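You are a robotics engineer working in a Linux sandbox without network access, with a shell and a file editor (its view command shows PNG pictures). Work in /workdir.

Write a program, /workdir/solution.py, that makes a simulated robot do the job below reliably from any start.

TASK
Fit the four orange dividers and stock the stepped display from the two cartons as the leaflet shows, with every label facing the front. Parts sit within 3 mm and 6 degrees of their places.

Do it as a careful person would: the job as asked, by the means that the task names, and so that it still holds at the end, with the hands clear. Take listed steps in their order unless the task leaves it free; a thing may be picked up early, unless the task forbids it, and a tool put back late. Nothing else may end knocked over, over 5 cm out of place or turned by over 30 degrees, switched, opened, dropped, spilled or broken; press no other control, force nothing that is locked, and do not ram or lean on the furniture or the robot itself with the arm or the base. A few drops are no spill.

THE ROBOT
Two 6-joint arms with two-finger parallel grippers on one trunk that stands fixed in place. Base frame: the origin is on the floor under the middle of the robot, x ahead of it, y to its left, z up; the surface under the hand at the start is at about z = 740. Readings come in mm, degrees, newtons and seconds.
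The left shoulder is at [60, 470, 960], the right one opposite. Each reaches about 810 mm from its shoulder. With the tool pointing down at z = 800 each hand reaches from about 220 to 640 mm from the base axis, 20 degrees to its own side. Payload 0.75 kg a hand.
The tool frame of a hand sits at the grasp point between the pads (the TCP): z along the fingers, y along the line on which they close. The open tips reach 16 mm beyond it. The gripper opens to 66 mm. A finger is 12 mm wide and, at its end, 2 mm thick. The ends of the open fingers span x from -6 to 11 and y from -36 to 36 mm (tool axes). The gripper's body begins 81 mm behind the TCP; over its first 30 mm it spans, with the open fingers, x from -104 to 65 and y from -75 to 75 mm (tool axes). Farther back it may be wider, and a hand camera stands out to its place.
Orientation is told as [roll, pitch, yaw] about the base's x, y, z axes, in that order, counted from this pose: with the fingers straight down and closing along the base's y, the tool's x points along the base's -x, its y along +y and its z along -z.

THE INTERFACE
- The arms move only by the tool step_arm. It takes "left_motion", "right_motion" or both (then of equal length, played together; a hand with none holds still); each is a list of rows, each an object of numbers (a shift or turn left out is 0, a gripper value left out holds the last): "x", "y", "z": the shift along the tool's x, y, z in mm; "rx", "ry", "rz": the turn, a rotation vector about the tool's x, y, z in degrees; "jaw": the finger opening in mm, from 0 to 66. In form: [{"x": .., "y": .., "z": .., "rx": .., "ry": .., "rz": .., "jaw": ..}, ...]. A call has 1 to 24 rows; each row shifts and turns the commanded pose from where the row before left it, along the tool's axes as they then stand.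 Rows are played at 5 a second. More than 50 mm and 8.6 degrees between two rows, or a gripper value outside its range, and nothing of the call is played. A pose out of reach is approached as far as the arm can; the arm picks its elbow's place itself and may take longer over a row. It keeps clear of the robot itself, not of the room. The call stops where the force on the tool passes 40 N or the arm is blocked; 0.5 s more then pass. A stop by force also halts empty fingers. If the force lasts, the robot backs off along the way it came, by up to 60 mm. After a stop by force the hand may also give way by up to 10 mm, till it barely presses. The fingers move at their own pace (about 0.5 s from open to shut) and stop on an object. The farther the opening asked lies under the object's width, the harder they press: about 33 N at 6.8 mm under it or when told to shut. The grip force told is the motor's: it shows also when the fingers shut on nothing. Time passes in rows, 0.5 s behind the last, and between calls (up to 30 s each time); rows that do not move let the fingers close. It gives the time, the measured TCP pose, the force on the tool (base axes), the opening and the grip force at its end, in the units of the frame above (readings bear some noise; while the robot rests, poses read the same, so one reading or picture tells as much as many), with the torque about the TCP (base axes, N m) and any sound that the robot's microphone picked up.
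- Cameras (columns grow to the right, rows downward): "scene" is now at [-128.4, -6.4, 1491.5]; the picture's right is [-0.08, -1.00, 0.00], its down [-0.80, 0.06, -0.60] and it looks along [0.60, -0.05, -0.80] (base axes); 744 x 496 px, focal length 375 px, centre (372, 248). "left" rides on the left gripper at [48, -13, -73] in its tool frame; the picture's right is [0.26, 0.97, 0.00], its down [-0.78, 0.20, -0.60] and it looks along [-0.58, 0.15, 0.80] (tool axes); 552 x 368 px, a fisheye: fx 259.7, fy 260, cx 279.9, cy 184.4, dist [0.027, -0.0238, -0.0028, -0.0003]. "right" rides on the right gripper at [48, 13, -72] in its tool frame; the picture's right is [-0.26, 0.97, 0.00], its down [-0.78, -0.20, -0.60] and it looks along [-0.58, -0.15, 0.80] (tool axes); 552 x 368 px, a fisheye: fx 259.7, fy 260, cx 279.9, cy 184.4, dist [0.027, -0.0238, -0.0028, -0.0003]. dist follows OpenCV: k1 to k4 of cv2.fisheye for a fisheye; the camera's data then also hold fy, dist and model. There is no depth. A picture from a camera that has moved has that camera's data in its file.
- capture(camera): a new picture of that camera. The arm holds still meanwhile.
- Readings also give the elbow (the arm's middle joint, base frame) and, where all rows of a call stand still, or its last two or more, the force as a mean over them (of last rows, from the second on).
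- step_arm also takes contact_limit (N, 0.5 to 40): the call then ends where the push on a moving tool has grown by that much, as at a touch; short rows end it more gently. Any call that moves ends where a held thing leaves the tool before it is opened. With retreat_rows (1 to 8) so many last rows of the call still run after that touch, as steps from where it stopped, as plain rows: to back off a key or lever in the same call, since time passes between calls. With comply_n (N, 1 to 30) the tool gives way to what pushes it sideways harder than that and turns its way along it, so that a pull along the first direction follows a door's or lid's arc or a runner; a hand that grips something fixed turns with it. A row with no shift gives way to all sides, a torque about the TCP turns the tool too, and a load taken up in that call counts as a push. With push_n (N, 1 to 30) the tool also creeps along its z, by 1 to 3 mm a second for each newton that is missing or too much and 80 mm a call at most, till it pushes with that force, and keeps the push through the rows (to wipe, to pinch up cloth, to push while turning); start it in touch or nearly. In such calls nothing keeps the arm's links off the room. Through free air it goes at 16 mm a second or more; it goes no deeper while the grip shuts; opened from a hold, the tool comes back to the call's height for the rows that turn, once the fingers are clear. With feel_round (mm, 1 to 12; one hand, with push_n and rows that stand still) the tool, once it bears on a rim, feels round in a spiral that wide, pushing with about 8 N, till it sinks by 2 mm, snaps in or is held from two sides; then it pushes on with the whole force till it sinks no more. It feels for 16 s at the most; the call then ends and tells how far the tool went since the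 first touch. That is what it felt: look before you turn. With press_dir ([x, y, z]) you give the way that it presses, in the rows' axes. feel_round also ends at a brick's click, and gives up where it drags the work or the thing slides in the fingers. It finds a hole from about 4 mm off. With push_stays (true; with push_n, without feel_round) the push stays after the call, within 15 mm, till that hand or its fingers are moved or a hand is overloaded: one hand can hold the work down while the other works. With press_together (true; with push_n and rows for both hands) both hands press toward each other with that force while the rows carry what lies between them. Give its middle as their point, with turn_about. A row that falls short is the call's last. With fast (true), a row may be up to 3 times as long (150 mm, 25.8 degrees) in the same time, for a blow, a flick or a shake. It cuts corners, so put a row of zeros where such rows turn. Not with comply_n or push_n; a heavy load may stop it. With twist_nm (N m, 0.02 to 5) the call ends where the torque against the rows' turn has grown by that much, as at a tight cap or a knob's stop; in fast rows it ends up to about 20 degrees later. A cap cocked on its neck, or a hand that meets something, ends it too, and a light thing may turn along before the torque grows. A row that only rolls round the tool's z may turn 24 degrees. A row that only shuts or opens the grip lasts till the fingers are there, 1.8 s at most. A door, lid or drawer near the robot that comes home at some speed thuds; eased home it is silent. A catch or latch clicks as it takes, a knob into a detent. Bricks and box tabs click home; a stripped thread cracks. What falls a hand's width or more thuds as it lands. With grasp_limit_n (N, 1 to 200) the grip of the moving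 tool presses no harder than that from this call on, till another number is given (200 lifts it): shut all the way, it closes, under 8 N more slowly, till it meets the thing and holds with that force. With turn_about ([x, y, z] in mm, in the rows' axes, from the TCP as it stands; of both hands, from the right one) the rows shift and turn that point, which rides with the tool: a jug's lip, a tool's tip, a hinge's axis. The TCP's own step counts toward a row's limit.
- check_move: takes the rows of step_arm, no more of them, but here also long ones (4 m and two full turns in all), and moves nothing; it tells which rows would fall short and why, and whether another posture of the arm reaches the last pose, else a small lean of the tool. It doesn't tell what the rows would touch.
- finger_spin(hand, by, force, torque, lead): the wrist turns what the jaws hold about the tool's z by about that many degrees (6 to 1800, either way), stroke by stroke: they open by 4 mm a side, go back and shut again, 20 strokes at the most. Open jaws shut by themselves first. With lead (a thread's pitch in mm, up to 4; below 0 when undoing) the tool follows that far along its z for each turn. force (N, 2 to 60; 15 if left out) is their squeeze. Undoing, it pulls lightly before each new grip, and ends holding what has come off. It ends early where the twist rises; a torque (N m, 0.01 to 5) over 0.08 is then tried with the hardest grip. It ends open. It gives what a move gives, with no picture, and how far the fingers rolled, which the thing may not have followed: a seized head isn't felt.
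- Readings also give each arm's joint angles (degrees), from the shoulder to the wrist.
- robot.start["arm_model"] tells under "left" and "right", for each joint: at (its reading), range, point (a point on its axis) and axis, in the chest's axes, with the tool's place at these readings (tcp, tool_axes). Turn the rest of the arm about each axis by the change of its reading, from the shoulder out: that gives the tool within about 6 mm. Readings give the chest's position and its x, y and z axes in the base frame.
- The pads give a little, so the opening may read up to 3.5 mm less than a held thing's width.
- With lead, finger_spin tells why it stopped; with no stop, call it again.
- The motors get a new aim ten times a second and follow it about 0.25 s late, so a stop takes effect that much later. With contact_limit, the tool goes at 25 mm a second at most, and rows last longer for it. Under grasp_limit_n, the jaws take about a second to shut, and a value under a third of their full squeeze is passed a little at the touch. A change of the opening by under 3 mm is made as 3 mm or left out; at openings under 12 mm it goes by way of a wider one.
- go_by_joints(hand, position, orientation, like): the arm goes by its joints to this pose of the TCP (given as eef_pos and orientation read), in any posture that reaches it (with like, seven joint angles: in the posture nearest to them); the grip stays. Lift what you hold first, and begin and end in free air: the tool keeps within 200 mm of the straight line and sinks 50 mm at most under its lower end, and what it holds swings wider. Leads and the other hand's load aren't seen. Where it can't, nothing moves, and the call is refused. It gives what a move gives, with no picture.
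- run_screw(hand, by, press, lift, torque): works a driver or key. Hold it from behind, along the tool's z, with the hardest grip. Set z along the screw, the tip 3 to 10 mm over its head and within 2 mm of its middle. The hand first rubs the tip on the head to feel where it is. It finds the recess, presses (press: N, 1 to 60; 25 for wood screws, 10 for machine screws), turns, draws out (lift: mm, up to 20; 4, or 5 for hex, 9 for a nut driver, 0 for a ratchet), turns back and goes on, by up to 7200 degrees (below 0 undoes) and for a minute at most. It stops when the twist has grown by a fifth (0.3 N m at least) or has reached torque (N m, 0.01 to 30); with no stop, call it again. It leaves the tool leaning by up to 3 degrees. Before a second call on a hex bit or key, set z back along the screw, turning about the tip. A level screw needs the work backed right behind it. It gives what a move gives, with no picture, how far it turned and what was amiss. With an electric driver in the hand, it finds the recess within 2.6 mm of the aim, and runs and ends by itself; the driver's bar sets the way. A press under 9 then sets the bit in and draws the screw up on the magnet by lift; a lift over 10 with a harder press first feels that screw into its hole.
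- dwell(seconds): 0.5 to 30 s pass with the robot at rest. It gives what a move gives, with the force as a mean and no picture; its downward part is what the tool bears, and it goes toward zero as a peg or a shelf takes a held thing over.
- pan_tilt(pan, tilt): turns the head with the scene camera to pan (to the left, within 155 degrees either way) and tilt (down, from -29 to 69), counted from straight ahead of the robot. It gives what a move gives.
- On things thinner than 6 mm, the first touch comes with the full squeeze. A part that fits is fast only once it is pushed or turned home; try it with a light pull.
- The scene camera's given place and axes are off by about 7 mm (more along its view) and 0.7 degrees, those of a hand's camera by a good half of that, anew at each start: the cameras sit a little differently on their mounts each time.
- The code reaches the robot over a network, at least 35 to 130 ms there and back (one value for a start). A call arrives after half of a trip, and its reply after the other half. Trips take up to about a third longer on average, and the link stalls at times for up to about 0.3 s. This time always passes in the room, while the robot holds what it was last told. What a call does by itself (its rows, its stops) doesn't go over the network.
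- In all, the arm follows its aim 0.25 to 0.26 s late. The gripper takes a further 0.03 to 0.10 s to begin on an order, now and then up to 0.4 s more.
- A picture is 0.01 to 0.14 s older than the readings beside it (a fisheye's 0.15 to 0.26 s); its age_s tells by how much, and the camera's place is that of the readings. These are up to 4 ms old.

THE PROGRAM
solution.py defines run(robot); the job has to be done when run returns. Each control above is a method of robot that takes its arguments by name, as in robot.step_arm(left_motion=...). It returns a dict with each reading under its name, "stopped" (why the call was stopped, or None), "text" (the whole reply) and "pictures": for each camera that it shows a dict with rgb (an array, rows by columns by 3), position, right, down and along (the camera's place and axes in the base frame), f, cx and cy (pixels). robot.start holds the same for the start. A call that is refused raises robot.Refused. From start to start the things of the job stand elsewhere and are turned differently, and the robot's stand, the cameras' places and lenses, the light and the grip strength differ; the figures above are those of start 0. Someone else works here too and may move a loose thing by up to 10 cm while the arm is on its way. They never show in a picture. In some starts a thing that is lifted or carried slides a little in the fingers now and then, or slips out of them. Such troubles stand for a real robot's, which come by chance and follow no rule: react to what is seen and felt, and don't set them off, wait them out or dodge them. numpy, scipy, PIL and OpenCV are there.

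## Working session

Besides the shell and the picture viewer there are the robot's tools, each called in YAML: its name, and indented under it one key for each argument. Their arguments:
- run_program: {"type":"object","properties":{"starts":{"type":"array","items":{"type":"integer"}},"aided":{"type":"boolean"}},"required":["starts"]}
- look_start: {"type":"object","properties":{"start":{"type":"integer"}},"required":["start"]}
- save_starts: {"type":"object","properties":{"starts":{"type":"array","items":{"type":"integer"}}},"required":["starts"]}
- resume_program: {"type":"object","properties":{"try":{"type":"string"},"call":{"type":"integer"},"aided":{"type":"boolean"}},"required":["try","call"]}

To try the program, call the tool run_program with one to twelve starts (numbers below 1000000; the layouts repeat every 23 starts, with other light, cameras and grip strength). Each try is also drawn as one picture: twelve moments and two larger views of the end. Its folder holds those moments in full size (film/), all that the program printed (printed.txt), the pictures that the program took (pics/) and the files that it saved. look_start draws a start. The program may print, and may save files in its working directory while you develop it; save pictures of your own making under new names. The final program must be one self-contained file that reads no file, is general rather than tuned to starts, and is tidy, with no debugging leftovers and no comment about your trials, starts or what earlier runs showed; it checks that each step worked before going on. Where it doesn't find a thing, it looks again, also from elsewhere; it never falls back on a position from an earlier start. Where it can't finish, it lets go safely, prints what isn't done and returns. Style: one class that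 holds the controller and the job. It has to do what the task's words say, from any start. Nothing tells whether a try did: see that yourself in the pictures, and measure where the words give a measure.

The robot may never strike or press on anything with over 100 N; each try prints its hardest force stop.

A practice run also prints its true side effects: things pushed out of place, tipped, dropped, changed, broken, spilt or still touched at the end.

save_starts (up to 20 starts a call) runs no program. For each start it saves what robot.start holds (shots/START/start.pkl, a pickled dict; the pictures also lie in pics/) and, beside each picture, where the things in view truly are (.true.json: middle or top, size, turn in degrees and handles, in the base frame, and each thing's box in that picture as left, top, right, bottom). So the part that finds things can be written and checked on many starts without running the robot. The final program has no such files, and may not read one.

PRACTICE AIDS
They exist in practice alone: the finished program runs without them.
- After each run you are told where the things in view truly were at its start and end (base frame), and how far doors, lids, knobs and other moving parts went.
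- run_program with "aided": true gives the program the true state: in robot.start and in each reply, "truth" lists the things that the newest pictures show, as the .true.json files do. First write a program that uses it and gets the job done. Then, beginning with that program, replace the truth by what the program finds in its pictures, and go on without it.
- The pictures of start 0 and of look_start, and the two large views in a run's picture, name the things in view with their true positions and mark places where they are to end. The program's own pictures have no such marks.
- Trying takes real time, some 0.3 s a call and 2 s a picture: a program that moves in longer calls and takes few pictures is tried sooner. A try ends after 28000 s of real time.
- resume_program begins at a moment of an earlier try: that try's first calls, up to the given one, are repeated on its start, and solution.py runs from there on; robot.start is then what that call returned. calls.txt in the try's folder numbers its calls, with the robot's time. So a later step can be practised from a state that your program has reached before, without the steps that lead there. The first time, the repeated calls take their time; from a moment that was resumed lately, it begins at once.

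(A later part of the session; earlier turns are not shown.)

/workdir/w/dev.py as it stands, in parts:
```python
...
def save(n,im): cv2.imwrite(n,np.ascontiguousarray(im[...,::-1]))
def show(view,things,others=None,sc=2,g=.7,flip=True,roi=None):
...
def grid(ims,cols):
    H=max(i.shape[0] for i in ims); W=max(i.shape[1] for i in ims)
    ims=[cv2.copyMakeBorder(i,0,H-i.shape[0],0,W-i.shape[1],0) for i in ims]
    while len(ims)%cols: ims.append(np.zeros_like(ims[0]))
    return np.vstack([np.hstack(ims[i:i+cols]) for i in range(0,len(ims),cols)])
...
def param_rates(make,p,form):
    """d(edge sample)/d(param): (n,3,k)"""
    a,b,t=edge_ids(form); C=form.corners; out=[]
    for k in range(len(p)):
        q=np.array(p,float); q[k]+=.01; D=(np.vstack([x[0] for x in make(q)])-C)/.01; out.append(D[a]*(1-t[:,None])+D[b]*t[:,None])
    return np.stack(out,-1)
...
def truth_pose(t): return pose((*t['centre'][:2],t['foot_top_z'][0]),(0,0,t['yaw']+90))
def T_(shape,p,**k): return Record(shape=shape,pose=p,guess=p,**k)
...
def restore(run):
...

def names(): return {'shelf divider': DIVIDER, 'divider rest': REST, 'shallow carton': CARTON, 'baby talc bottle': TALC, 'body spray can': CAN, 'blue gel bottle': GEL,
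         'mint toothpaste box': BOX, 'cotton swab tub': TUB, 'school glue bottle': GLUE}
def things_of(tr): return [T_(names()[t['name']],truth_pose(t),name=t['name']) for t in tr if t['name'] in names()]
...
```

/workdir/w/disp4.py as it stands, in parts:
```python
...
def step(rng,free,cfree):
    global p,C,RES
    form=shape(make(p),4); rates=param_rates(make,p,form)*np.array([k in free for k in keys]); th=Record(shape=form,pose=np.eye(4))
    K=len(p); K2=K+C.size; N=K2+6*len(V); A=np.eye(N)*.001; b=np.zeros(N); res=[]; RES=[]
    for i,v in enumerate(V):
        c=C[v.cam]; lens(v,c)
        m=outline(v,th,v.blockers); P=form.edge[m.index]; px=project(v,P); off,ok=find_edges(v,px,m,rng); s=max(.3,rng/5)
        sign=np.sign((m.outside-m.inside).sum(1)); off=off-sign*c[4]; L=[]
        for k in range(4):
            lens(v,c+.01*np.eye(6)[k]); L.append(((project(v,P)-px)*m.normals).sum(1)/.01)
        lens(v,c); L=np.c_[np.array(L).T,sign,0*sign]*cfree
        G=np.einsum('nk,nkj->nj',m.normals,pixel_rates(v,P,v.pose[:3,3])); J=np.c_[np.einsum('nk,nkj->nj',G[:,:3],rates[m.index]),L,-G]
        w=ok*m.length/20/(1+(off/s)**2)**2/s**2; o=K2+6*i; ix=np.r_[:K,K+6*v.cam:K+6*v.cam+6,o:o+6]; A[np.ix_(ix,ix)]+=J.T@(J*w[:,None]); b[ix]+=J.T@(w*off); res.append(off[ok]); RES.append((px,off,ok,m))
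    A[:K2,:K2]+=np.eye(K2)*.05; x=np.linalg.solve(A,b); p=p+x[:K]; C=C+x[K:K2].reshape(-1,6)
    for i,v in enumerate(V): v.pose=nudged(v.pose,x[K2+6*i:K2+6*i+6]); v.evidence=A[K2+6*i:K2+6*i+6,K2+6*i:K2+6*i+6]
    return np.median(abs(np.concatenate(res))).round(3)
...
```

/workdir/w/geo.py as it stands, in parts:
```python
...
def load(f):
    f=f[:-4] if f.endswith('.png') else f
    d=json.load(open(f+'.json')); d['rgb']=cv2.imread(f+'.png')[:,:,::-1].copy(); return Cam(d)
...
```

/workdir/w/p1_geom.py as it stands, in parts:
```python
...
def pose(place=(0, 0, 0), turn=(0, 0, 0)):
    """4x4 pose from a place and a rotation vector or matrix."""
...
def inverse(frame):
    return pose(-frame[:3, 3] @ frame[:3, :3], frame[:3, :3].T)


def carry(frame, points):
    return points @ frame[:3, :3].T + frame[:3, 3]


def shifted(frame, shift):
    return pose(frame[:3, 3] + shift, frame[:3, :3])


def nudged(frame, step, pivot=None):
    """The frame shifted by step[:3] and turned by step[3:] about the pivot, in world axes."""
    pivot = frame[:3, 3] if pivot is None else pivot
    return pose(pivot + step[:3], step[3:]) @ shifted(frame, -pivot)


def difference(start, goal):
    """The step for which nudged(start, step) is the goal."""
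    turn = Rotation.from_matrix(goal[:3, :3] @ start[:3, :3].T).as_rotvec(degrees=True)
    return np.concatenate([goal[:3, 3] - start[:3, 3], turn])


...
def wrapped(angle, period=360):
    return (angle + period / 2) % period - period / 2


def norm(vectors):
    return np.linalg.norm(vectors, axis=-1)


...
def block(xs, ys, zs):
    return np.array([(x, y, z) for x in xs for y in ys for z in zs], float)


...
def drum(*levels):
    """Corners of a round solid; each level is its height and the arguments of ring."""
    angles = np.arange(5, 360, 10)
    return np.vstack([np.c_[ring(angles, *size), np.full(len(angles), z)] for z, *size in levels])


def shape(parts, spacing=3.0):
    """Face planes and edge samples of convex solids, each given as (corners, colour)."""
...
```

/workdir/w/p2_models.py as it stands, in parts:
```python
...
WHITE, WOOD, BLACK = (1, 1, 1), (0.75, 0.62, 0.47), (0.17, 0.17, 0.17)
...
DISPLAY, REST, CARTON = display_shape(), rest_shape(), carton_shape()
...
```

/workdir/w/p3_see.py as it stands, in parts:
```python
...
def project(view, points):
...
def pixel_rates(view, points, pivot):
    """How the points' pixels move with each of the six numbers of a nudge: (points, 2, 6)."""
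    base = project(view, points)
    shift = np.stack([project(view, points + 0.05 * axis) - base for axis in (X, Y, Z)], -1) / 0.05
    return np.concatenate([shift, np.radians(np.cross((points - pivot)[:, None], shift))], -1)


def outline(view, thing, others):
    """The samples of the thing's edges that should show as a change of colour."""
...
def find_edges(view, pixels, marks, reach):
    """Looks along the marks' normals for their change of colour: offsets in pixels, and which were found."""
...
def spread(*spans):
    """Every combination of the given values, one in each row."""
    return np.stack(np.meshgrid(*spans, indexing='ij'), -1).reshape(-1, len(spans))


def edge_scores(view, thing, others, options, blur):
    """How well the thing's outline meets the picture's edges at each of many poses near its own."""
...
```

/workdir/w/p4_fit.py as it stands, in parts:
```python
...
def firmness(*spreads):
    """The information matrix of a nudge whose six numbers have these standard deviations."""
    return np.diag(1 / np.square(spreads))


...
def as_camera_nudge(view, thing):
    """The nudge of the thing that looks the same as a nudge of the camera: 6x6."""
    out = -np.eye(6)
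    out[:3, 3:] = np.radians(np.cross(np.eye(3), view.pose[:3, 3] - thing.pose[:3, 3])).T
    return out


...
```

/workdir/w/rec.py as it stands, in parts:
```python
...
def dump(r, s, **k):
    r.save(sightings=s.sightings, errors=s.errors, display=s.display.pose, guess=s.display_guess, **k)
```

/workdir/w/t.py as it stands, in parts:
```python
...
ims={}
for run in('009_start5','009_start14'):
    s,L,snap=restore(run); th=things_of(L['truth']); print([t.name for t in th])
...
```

View /workdir/w/a.png

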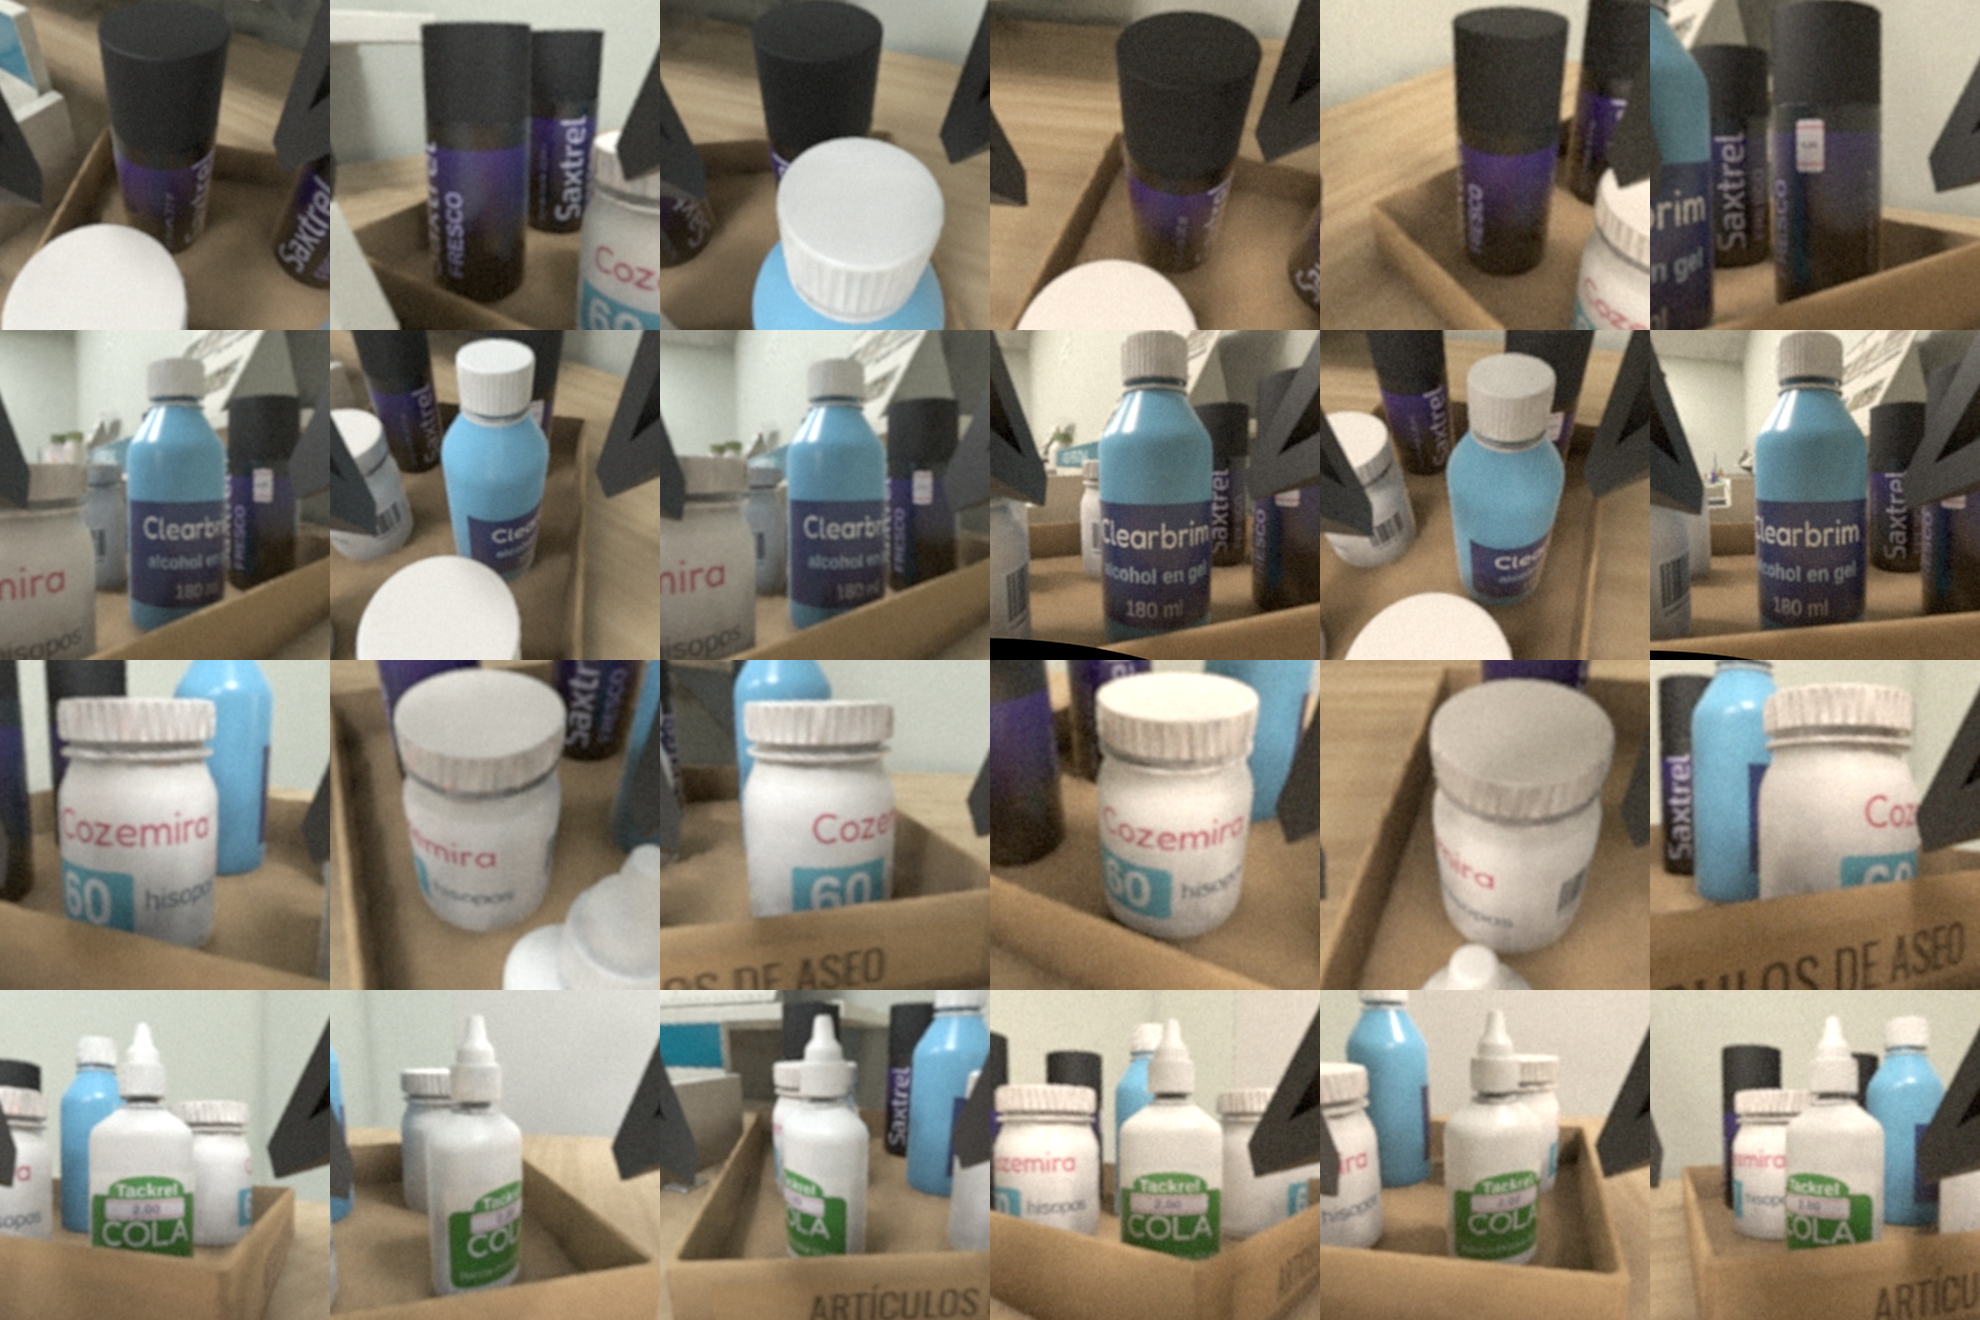

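View /workdir/w/b.png

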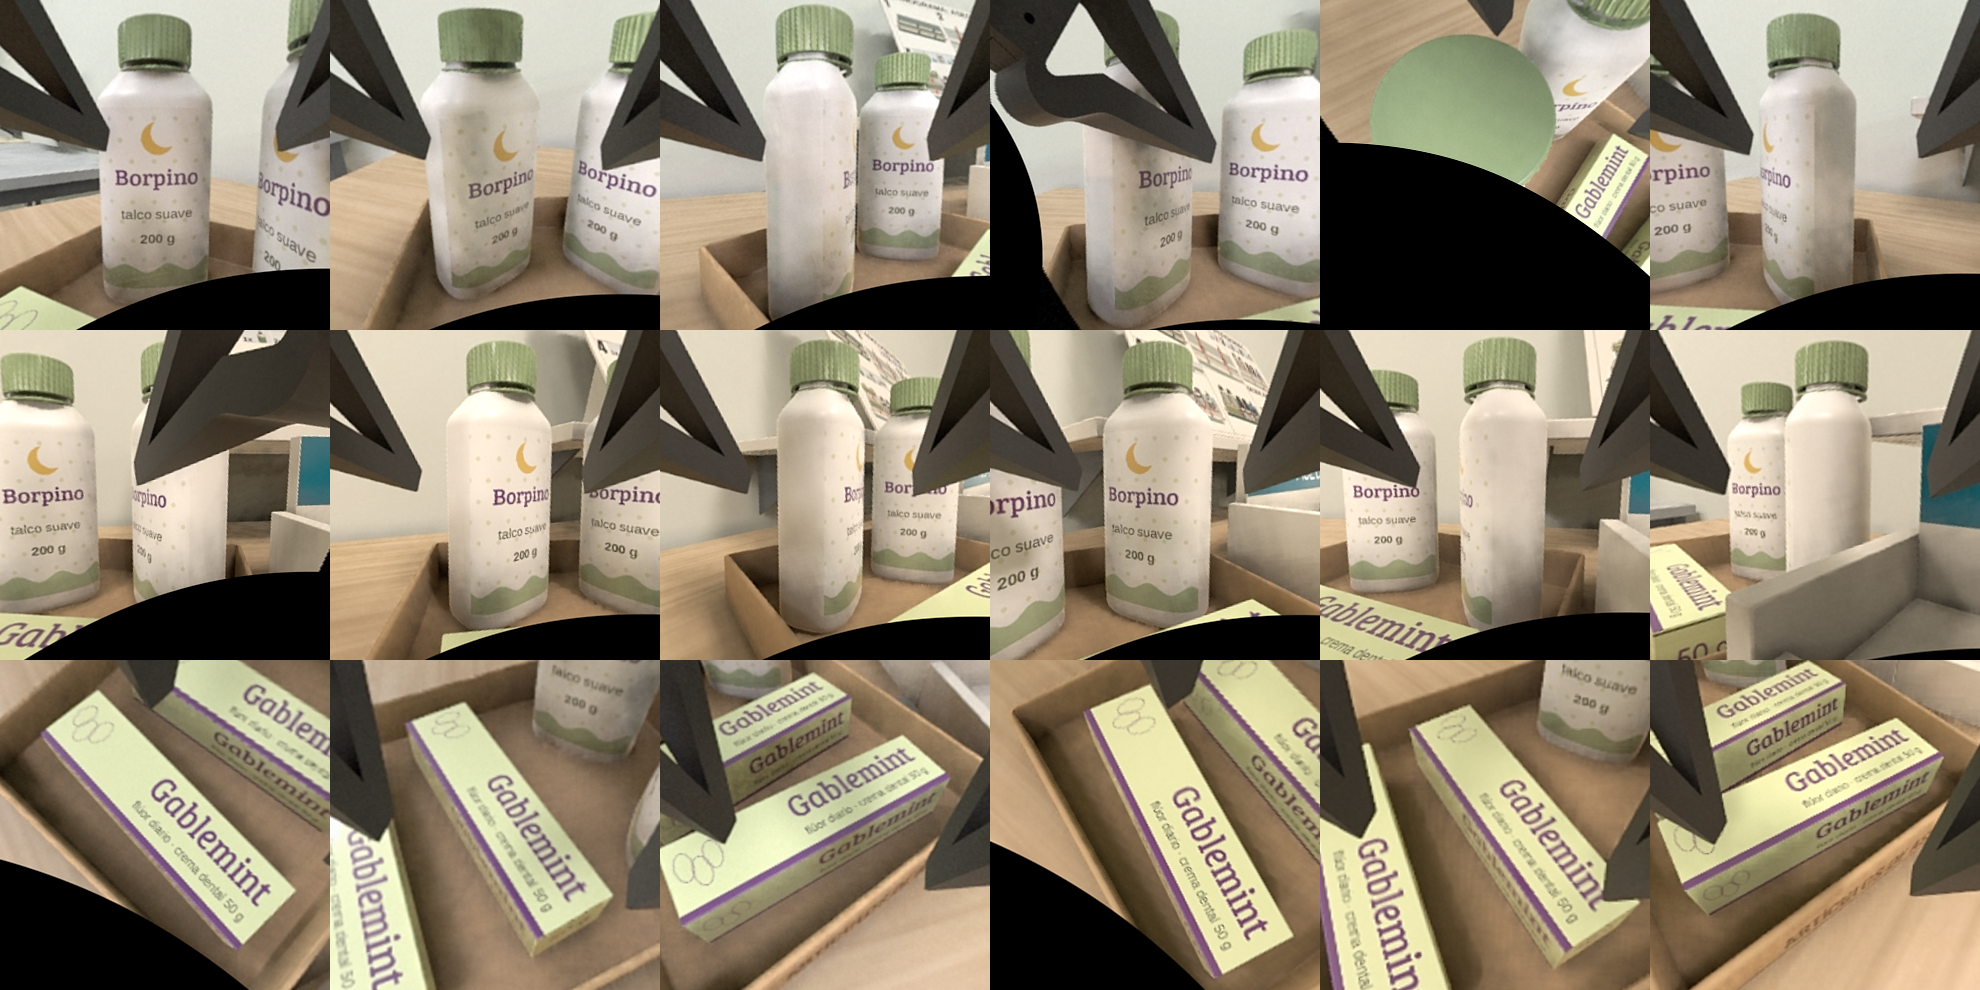

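```bash
cd /workdir/w; export OMP_NUM_THREADS=1 OPENBLAS_NUM_THREADS=1; cat > prod.py <<'E'
from dev import *
GREEN,BLUE,MINT,PALE=(.5,.63,.38),(.4,.7,.95),(.85,.92,.6),(.93,.91,.9)
SPEC={
'baby talc bottle':(dict(a=24,b=35,n=3,a0=22,b0=33,z0=3,z1=125,a2=19,b2=21,n2=2.1,z2=141,rn=18,zc=147,rc=21,H=168),
   lambda g:[(drum((0,g.a0,g.b0,g.n),(g.z0,g.a,g.b,g.n),(g.z1,g.a,g.b,g.n),(g.z2,g.a2,g.b2,g.n2)),PALE),(drum((g.z2,g.rn,g.rn),(g.zc,g.rn,g.rn)),GREEN),(drum((g.zc,g.rc,g.rc),(g.H,g.rc,g.rc)),GREEN)],'a b H z0'),
'body spray can':(dict(r=24,r0=23.5,z1=84,rc=24.5,H=128),
   lambda g:[(drum((0,g.r0,g.r0),(g.z1,g.r,g.r)),BLACK),(drum((g.z1,g.rc,g.rc),(g.H,g.rc,g.rc)),BLACK)],'H z1'),
'blue gel bottle':(dict(r=26,r0=24,z0=3,z1=92,r2=13,z2=114,rn=12,zc=119,rc=14.5,H=137),
   lambda g:[(drum((0,g.r0,g.r0),(g.z0,g.r,g.r),(g.z1,g.r,g.r),(g.z2,g.r2,g.r2)),BLUE),(drum((g.z2,g.rn,g.rn),(g.zc,g.rn,g.rn)),BLUE),(drum((g.zc,g.rc,g.rc),(g.H,g.rc,g.rc)),PALE)],'r H z0 rn'),
'cotton swab tub':(dict(r=27.3,r0=25,z0=3,z1=60,r2=24,z2=67,rn=24,zc=73,rc=26.5,H=86),
   lambda g:[(drum((0,g.r0,g.r0),(g.z0,g.r,g.r),(g.z1,g.r,g.r),(g.z2,g.r2,g.r2)),PALE),(drum((g.z2,g.rn,g.rn),(g.zc,g.rn,g.rn)),PALE),(drum((g.zc,g.rc,g.rc),(g.H,g.rc,g.rc)),PALE)],'H z0 rn'),
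'school glue bottle':(dict(a=16,b=21.5,n=2.6,a0=14.5,b0=20,z0=3,z1=62,r2=9,z2=73,zc=77,rc=9.7,z3=89,r3=6.5,z4=96,r4=6,r5=2.5,H=109),
   lambda g:[(drum((0,g.a0,g.b0,g.n),(g.z0,g.a,g.b,g.n),(g.z1,g.a,g.b,g.n),(g.z2,g.r2,g.r2)),PALE),(drum((g.z2,g.rc,g.rc),(g.z3,g.rc,g.rc)),PALE),(drum((g.z3,g.r3,g.r3),(g.z4,g.r4,g.r4),(g.H,g.r5,g.r5)),PALE)],'H z0 zc'),
'mint toothpaste box':(dict(a=20,b=73,H=34),lambda g:[(block((-g.a,g.a),(-g.b,g.b),(0,g.H)),MINT)],'b')}
P={k:np.array(list(v[0].values()),float) for k,v in SPEC.items()}; P0={k:v.copy() for k,v in P.items()}
def mk(k): return lambda p:SPEC[k][1](Record(**dict(zip(SPEC[k][0],p))))
V=[];TH=[]
for run in('009_start5','009_start14'):
    s,L,snap=restore(run); th=things_of(L['truth']); RV=[]
    for v in L['views'][5:]:
        w=snap(v['n']); w.things=th; w.display=s.display; w.tag=v['tag']; w.run=run; w.group=(run,w.hand); V.append(w)
    TH+=[t for t in th if t.name in SPEC]
    for t in th: t.run=run; t.group=(run,'left' if t.pose[1,3]>0 else 'right')
G=sorted({v.group for v in V}); off={}; n=0
for k in P: off[k]=n; n+=len(P[k])
K=n
def step(rng,free,sig):
    forms={k:shape(mk(k)(P[k]),2.5) for k in P}; rates={k:param_rates(mk(k),P[k],forms[k])*free*np.array([x not in SPEC[k][2].split() for x in SPEC[k][0]]) for k in P}
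    for t in TH: t.shape=forms[t.name]
    N=K+6*(len(V)+len(TH)+len(G)); A=np.zeros((N,N)); b=np.zeros(N); res=[]
    for i,v in enumerate(V):
        for j,t in enumerate(TH):
            if t.group!=v.group or norm(t.pose[:3,3]-v.pose[:3,3])>330: continue
            m=outline(v,t,[o for o in v.things if o is not t]+v.blockers+[v.display])
            if len(m.index)<5: continue
            Pw=carry(t.pose,t.shape.edge[m.index]); o,ok=find_edges(v,project(v,Pw),m,rng); s=max(.4,rng/4)
            Gt=np.einsum('nk,nkj->nj',m.normals,pixel_rates(v,Pw,t.pose[:3,3]))
            J=np.c_[np.einsum('nk,nkj->nj',Gt[:,:3]@t.pose[:3,:3],rates[t.name][m.index]),Gt@as_camera_nudge(v,t),Gt]
            ix=np.r_[off[t.name]:off[t.name]+len(P[t.name]),K+6*i:K+6*i+6,K+6*(len(V)+j):K+6*(len(V)+j)+6]
            w=ok*m.length/25/(1+(o/s)**2)**2/s**2; A[np.ix_(ix,ix)]+=J.T@(J*w[:,None]); b[ix]+=J.T@(w*o); res.append(o[ok])
    for k in P: sl=slice(off[k],off[k]+len(P[k])); W=np.array([1/.5**2 if x[0]=='n' else 1/3**2 for x in SPEC[k][0]]); A[sl,sl]+=np.diag(W+.3); b[sl]+=W*(P0[k]-P[k])
    for i,v in enumerate(V):
        sl=slice(K+6*i,K+6*i+6); F=firmness(*[sig]*3,*[sig/5]*3); g=K+6*(len(V)+len(TH)+G.index(v.group)); ix=np.r_[sl,g:g+6]; J=np.c_[np.eye(6),-np.eye(6)]
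        A[np.ix_(ix,ix)]+=J.T@F@J; b[ix]+=J.T@F@difference(v.pose,v.guess)
    for j,t in enumerate(TH): sl=slice(K+6*(len(V)+j),K+6*(len(V)+j)+6); F=firmness(.3,.3,.05,.02,.02,.3); A[sl,sl]+=F; b[sl]+=F@difference(t.pose,t.guess)
    sl=slice(N-6*len(G),N); A[sl,sl]+=np.diag(np.tile([.01,.01,.01,4,4,4],len(G)))
    x=np.linalg.solve(A,b)
    for k in P: P[k]+=x[off[k]:off[k]+len(P[k])]
    for i,v in enumerate(V):
        v.pose=nudged(v.pose,x[K+6*i:K+6*i+6]); g=K+6*(len(V)+len(TH)+G.index(v.group)); v.guess=nudged(v.guess,x[g:g+6]); v.tot=getattr(v,'tot',0)+x[g:g+6]
        M=v.pose@inverse(v.pose0) if hasattr(v,'pose0') else None
    for j,t in enumerate(TH): t.pose=nudged(t.pose,x[K+6*(len(V)+j):K+6*(len(V)+j)+6])
    for v in V:
        for f in v.blockers: f.pose=v.pose@f.rel
    return np.median(abs(np.concatenate(res))).round(2)
for v in V:
    for f in v.blockers: f.rel=inverse(v.pose)@f.pose
for r in(16,16,12,8,8,6): print(step(r,0,.7),end=' ',flush=True)
for r in(6,5,4,4,3,3,3,2,2,2): print(step(r,1,1.),end=' ',flush=True)
print()
for k in P: print(k,{a:round(float(b),1) for a,b in zip(SPEC[k][0],P[k])})
for g in G: vs=[v for v in V if v.group==g]; print(g,vs[0].tot,np.std([difference(v.pose,v.guess) for v in vs],0))
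ims=[]
for tag in SPEC:
    for v in [v for v in V if v.tag==tag][1::3][:2]:
        ims.append(show(v,[t for t in v.things if t.name in SPEC],v.things+v.blockers+[v.display],sc=1.4,roi=(100,0,452,368)))
save('a.png',grid(ims,4))
for v in V: v.image=v.image.astype(np.uint8); v.light=None
pickle.dump((V,TH),open('prod.pkl','wb'))
E
time python3 prod.py
```

```text
7.15 6.48 4.54 2.9 2.73 1.98 1.93 1.53 1.18 1.14 0.87 0.85 0.85 0.58 0.57 0.57 
baby talc bottle {'a': 24.0, 'b': 35.0, 'n': 3.1, 'a0': 20.5, 'b0': 32.4, 'z0': 3.0, 'z1': 124.6, 'a2': 17.7, 'b2': 23.2, 'n2': 2.3, 'z2': 140.8, 'rn': 18.2, 'zc': 146.0, 'rc': 21.7, 'H': 168.0}
body spray can {'r': 23.5, 'r0': 22.6, 'z1': 84.0, 'rc': 24.2, 'H': 128.0}
blue gel bottle {'r': 26.0, 'r0': 22.8, 'z0': 3.0, 'z1': 93.2, 'r2': 13.8, 'z2': 114.1, 'rn': 12.0, 'zc': 118.8, 'rc': 14.8, 'H': 137.0}
cotton swab tub {'r': 27.1, 'r0': 24.8, 'z0': 3.0, 'z1': 59.7, 'r2': 23.5, 'z2': 66.9, 'rn': 24.0, 'zc': 73.8, 'rc': 26.7, 'H': 86.0}
school glue bottle {'a': 16.6, 'b': 20.3, 'n': 2.6, 'a0': 14.7, 'b0': 20.5, 'z0': 3.0, 'z1': 62.4, 'r2': 8.8, 'z2': 72.7, 'zc': 77.0, 'rc': 10.3, 'z3': 89.3, 'r3': 6.2, 'z4': 96.1, 'r4': 5.7, 'r5': 2.7, 'H': 109.0}
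mint toothpaste box {'a': 19.8, 'b': 73.0, 'H': 32.2}
('009_start14', 'left') [-2.9   6.03 -4.33 -0.42 -1.08 -0.4 ] [0.44 0.48 0.42 0.06 0.06 0.06]
('009_start14', 'right') [ 0.78  1.85 -1.3   0.13 -0.09  0.58] [0.33 0.35 0.45 0.05 0.04 0.05]
('009_start5', 'left') [ 0.45 -6.23  1.41 -0.15  0.14 -0.35] [0.66 0.53 0.54 0.09 0.08 0.05]
('009_start5', 'right') [-4.   -3.47  0.21  0.   -0.14  0.06] [0.26 0.35 0.36 0.05 0.03 0.05]
real	0m25.681s
user	0m25.100s
sys	0m0.477s
```

View /workdir/w/a.png

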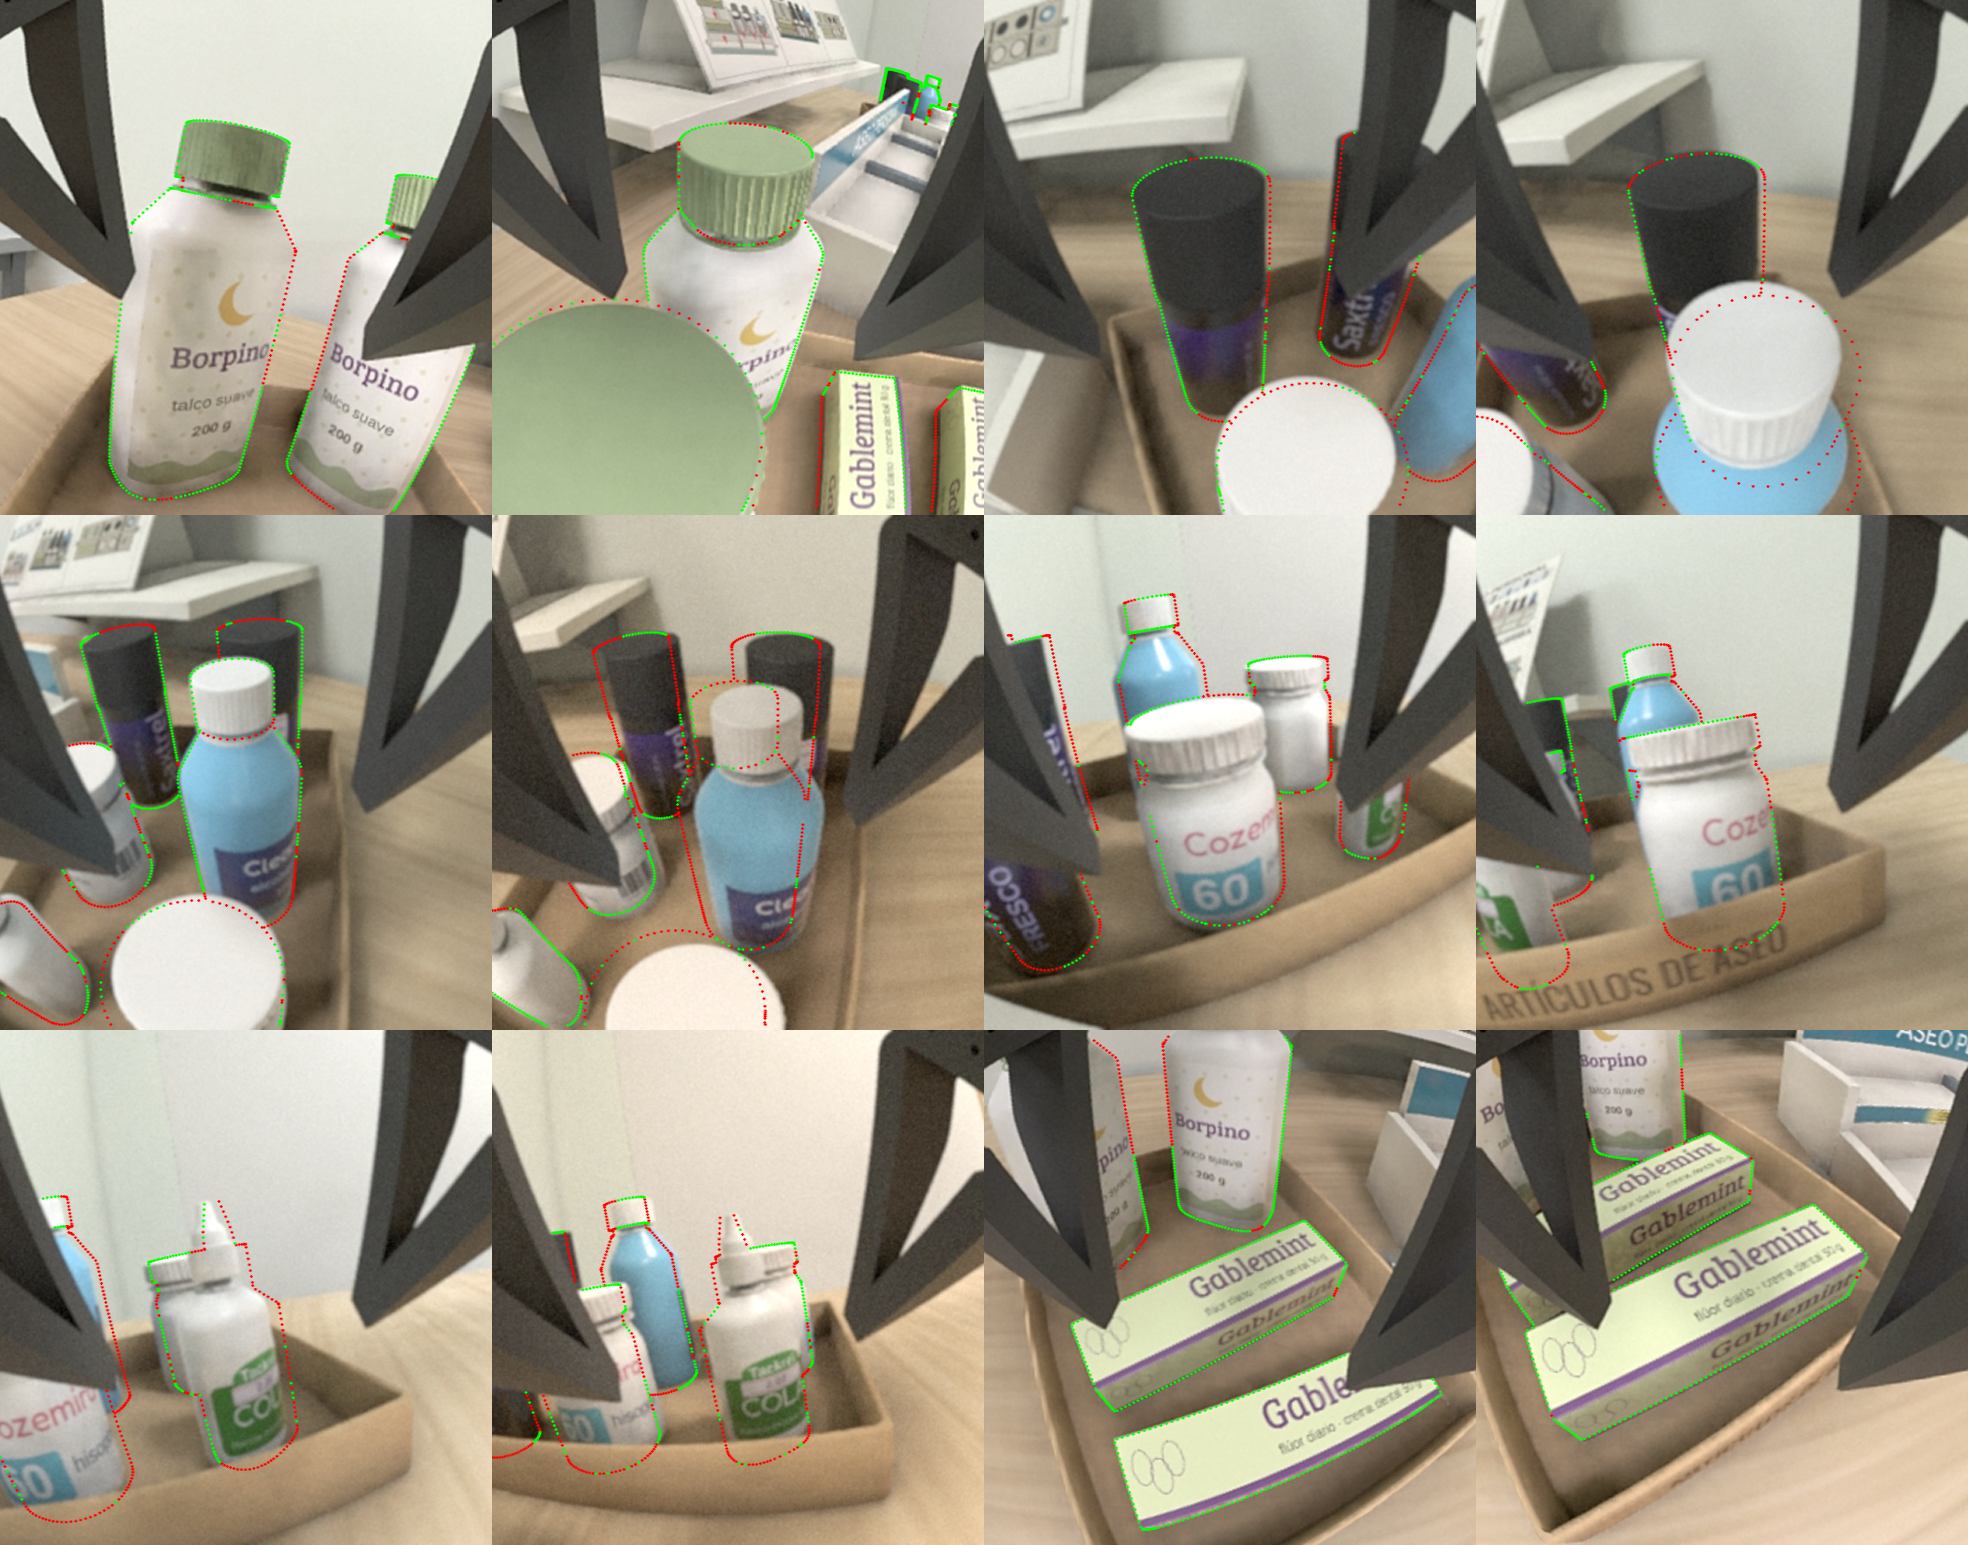

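```bash
cd /workdir/w; export OMP_NUM_THREADS=1 OPENBLAS_NUM_THREADS=1; python3 - <<'E'
import json,glob
from dev import *
# carton poses relative to their contents
for i in range(25):
    for f in glob.glob(f'../shots/{i}/pics/*.true.json'):
        T=json.load(open(f))['things']; c=[t for t in T if t['name']=='shallow carton']
        if 'scene' in f:
            for t in c:
                C=truth_pose(t); print(i,t['centre'],t['size'],t['yaw'],t['foot_top_z'],[(u['name'][:4],carry(inverse(C),np.array(u['centre']))[:2].round().tolist(),round(wrapped(u['yaw']-t['yaw']))) for u in T if norm(np.array(u['centre'])[:2]-t['centre'][:2])<170 and u is not t and 'div' not in u['name']])
E
```

```text
0 [553.0, -395.0, 757.0] [200.0, 270.0, 35.0] -81.0 [740.0, 775.0] [('body', [85.0, 44.0], 60), ('body', [85.0, -46.0], -45), ('blue', [-0.0, -46.0], 70), ('cott', [-0.0, 45.0], -65), ('cott', [-86.0, -44.0], 40), ('scho', [-85.0, 46.0], -55)]
1 [510.0, 389.0, 757.0] [200.0, 270.0, 35.0] -98.0 [740.0, 775.0] [('baby', [81.0, 45.0], 35), ('baby', [81.0, -50.0], -50), ('mint', [-10.0, -0.0], 4), ('mint', [-85.0, -1.0], -5)]
3 [506.0, 305.0, 757.0] [200.0, 270.0, 35.0] -69.0 [740.0, 775.0] [('baby', [80.0, 45.0], 35), ('baby', [80.0, -50.0], -50), ('mint', [-10.0, -1.0], 4), ('mint', [-85.0, -1.0], -5)]
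4 [527.0, -441.0, 757.0] [200.0, 270.0, 35.0] -81.0 [740.0, 775.0] [('body', [86.0, 44.0], 60), ('body', [85.0, -46.0], -45), ('blue', [-0.0, -46.0], 70), ('cott', [1.0, 44.0], -65), ('cott', [-85.0, -45.0], 40), ('scho', [-84.0, 45.0], -55)]
7 [541.0, -368.0, 757.0] [200.0, 270.0, 35.0] -104.0 [740.0, 775.0] [('body', [84.0, 46.0], 60), ('body', [85.0, -45.0], -45), ('blue', [-0.0, -44.0], 70), ('cott', [0.0, 45.0], -65), ('cott', [-85.0, -45.0], 40), ('scho', [-85.0, 45.0], -55)]
9 [523.0, -392.0, 757.0] [200.0, 270.0, 35.0] -106.0 [740.0, 775.0] [('body', [85.0, 45.0], 60), ('body', [86.0, -45.0], -45), ('blue', [1.0, -46.0], 70), ('cott', [-0.0, 45.0], -65), ('cott', [-85.0, -46.0], 40), ('scho', [-85.0, 44.0], -55)]
10 [485.0, -353.0, 757.0] [200.0, 270.0, 35.0] -91.0 [740.0, 775.0] [('body', [85.0, 44.0], 60), ('body', [85.0, -46.0], -45), ('blue', [-0.0, -45.0], 70), ('cott', [0.0, 45.0], -65), ('cott', [-85.0, -44.0], 40), ('scho', [-85.0, 46.0], -55)]
12 [519.0, -412.0, 757.0] [200.0, 270.0, 35.0] -100.0 [740.0, 775.0] [('body', [85.0, 46.0], 60), ('body', [86.0, -45.0], -45), ('blue', [1.0, -45.0], 70), ('cott', [0.0, 45.0], -65), ('cott', [-84.0, -45.0], 40), ('scho', [-85.0, 45.0], -55)]
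15 [562.0, -358.0, 757.0] [200.0, 270.0, 35.0] -109.0 [740.0, 775.0] [('body', [85.0, 44.0], 60), ('body', [85.0, -46.0], -45), ('blue', [-0.0, -46.0], 70), ('cott', [1.0, 45.0], -65), ('cott', [-86.0, -44.0], 40), ('scho', [-85.0, 45.0], -55)]
16 [549.0, -290.0, 757.0] [200.0, 270.0, 35.0] -97.0 [740.0, 775.0] [('body', [85.0, 46.0], 60), ('body', [85.0, -44.0], -45), ('blue', [0.0, -44.0], 70), ('cott', [0.0, 45.0], -65), ('cott', [-84.0, -45.0], 40), ('scho', [-85.0, 45.0], -55)]
17 [525.0, 362.0, 757.0] [200.0, 270.0, 35.0] -77.0 [740.0, 775.0] [('baby', [81.0, 44.0], 35), ('baby', [80.0, -51.0], -50), ('mint', [-9.0, 0.0], 4), ('mint', [-84.0, -0.0], -5)]
18 [557.0, -347.0, 757.0] [200.0, 270.0, 35.0] -91.0 [740.0, 775.0] [('body', [85.0, 44.0], 60), ('body', [85.0, -46.0], -45), ('blue', [-0.0, -45.0], 70), ('cott', [0.0, 45.0], -65), ('cott', [-85.0, -44.0], 40), ('scho', [-85.0, 46.0], -55)]
19 [581.0, -387.0, 757.0] [200.0, 270.0, 35.0] -109.0 [740.0, 775.0] [('body', [85.0, 46.0], 60), ('body', [85.0, -45.0], -45), ('blue', [1.0, -45.0], 70), ('cott', [-1.0, 45.0], -65), ('cott', [-85.0, -45.0], 40), ('scho', [-85.0, 45.0], -55)]
20 [525.0, 298.0, 757.0] [200.0, 270.0, 35.0] -59.0 [740.0, 775.0] [('baby', [80.0, 44.0], 35), ('baby', [79.0, -51.0], -50), ('mint', [-11.0, -1.0], 4), ('mint', [-85.0, -0.0], -5)]
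21 [585.0, -363.0, 757.0] [200.0, 270.0, 35.0] -117.0 [740.0, 775.0] [('body', [85.0, 45.0], 60), ('body', [85.0, -45.0], -45), ('blue', [-1.0, -45.0], 70), ('cott', [-0.0, 45.0], -65), ('cott', [-85.0, -45.0], 40), ('scho', [-85.0, 44.0], -55)]
23 [553.0, -395.0, 757.0] [200.0, 270.0, 35.0] -81.0 [740.0, 775.0] [('body', [85.0, 44.0], 60), ('body', [85.0, -46.0], -45), ('blue', [-0.0, -46.0], 70), ('cott', [-0.0, 45.0], -65), ('cott', [-85.0, -44.0], 40), ('scho', [-85.0, 46.0], -55)]
24 [510.0, 389.0, 757.0] [200.0, 270.0, 35.0] -98.0 [740.0, 775.0] [('baby', [81.0, 45.0], 35), ('baby', [81.0, -50.0], -50), ('mint', [-10.0, -0.0], 4), ('mint', [-85.0, -1.0], -5)]
```

```bash
cd /workdir/w; export OMP_NUM_THREADS=1 OPENBLAS_NUM_THREADS=1; cat >> dev.py <<'E'
def with_cartons(th):
    th=[t for t in th if t.name!='shallow carton']
    for n,rel in(('blue gel bottle',pose((0,-45,4),(0,0,70))),('baby talc bottle',pose((80,45,4),(0,0,35)))):
        t=[t for t in th if t.name==n][0]; th.append(T_(CARTON,t.pose@inverse(rel),name='shallow carton'))
    return th
E
python3 - <<'E'
s=open('prod.py').read()
s=s.replace("th=things_of(L['truth'])","th=with_cartons(things_of(L['truth']))")
s=s.replace("for r in(16,16,12,8,8,6)","""for t in TH: t.shape=shape(mk(t.name)(P[t.name]),2.5)
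sh=spread(*[np.arange(-12,12.1,2)]*3)
for g in G:
    tot=0
    for v in V:
        if v.group!=g: continue
        for t in TH:
            if t.group==g: tot=tot+edge_scores(v,t,[o for o in v.things if o is not t]+v.blockers,np.array([shifted(t.pose,-d) for d in sh]),3)
    d=sh[tot.argmax()]; print(g,d)
    for v in V:
        if v.group==g:
            v.pose=v.guess=shifted(v.pose,d)
            for f in v.blockers: f.pose=v.pose@f.rel
for r in(10,10,8,8,6,6)""").replace("for r in(6,5,4,4,3,3,3,2,2,2)","for r in(6,5,5,4,4,3,3,3,2,2,2,2)")
open('prod.py','w').write(s)
E
time python3 prod.py
```

```text
('009_start14', 'left') [-8.  8. -4.]
('009_start14', 'right') [ 4. 10. -2.]
('009_start5', 'left') [ 0. -6.  0.]
('009_start5', 'right') [-8. -6. -2.]
1.81 1.31 1.01 0.9 0.81 0.77 0.75 0.59 0.52 0.47 0.44 0.41 0.39 0.37 0.32 0.3 0.29 0.27 
baby talc bottle {'a': 24.0, 'b': 35.0, 'n': 3.2, 'a0': 20.0, 'b0': 33.8, 'z0': 3.0, 'z1': 123.0, 'a2': 16.1, 'b2': 22.0, 'n2': 2.3, 'z2': 138.7, 'rn': 17.0, 'zc': 143.6, 'rc': 21.5, 'H': 168.0}
body spray can {'r': 24.6, 'r0': 23.4, 'z1': 84.0, 'rc': 24.4, 'H': 128.0}
blue gel bottle {'r': 26.0, 'r0': 23.2, 'z0': 3.0, 'z1': 92.2, 'r2': 14.5, 'z2': 112.4, 'rn': 12.0, 'zc': 119.8, 'rc': 14.8, 'H': 137.0}
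cotton swab tub {'r': 27.7, 'r0': 24.1, 'z0': 3.0, 'z1': 55.4, 'r2': 22.8, 'z2': 66.3, 'rn': 24.0, 'zc': 74.3, 'rc': 25.5, 'H': 86.0}
school glue bottle {'a': 15.8, 'b': 21.4, 'n': 2.1, 'a0': 13.7, 'b0': 18.8, 'z0': 3.0, 'z1': 64.3, 'r2': 10.2, 'z2': 74.2, 'zc': 77.0, 'rc': 9.8, 'z3': 90.2, 'r3': 7.7, 'z4': 96.0, 'r4': 7.0, 'r5': 2.1, 'H': 109.0}
mint toothpaste box {'a': 19.7, 'b': 73.0, 'H': 30.5}
('009_start14', 'left') [ 0.32 -0.9  -1.51  0.04 -0.01  0.26] [0.51 0.54 0.65 0.05 0.08 0.05]
('009_start14', 'right') [0.11 0.21 1.68 0.11 0.41 0.24] [0.67 0.69 0.48 0.06 0.07 0.11]
('009_start5', 'left') [ 0.59 -0.95 -0.63  0.15  0.09 -0.27] [0.67 0.49 1.02 0.06 0.05 0.04]
('009_start5', 'right') [ 0.08  0.32  3.8  -0.05  0.3  -0.16] [0.65 0.7  0.39 0.06 0.04 0.09]
real	0m39.051s
user	0m38.372s
sys	0m1.054s
```

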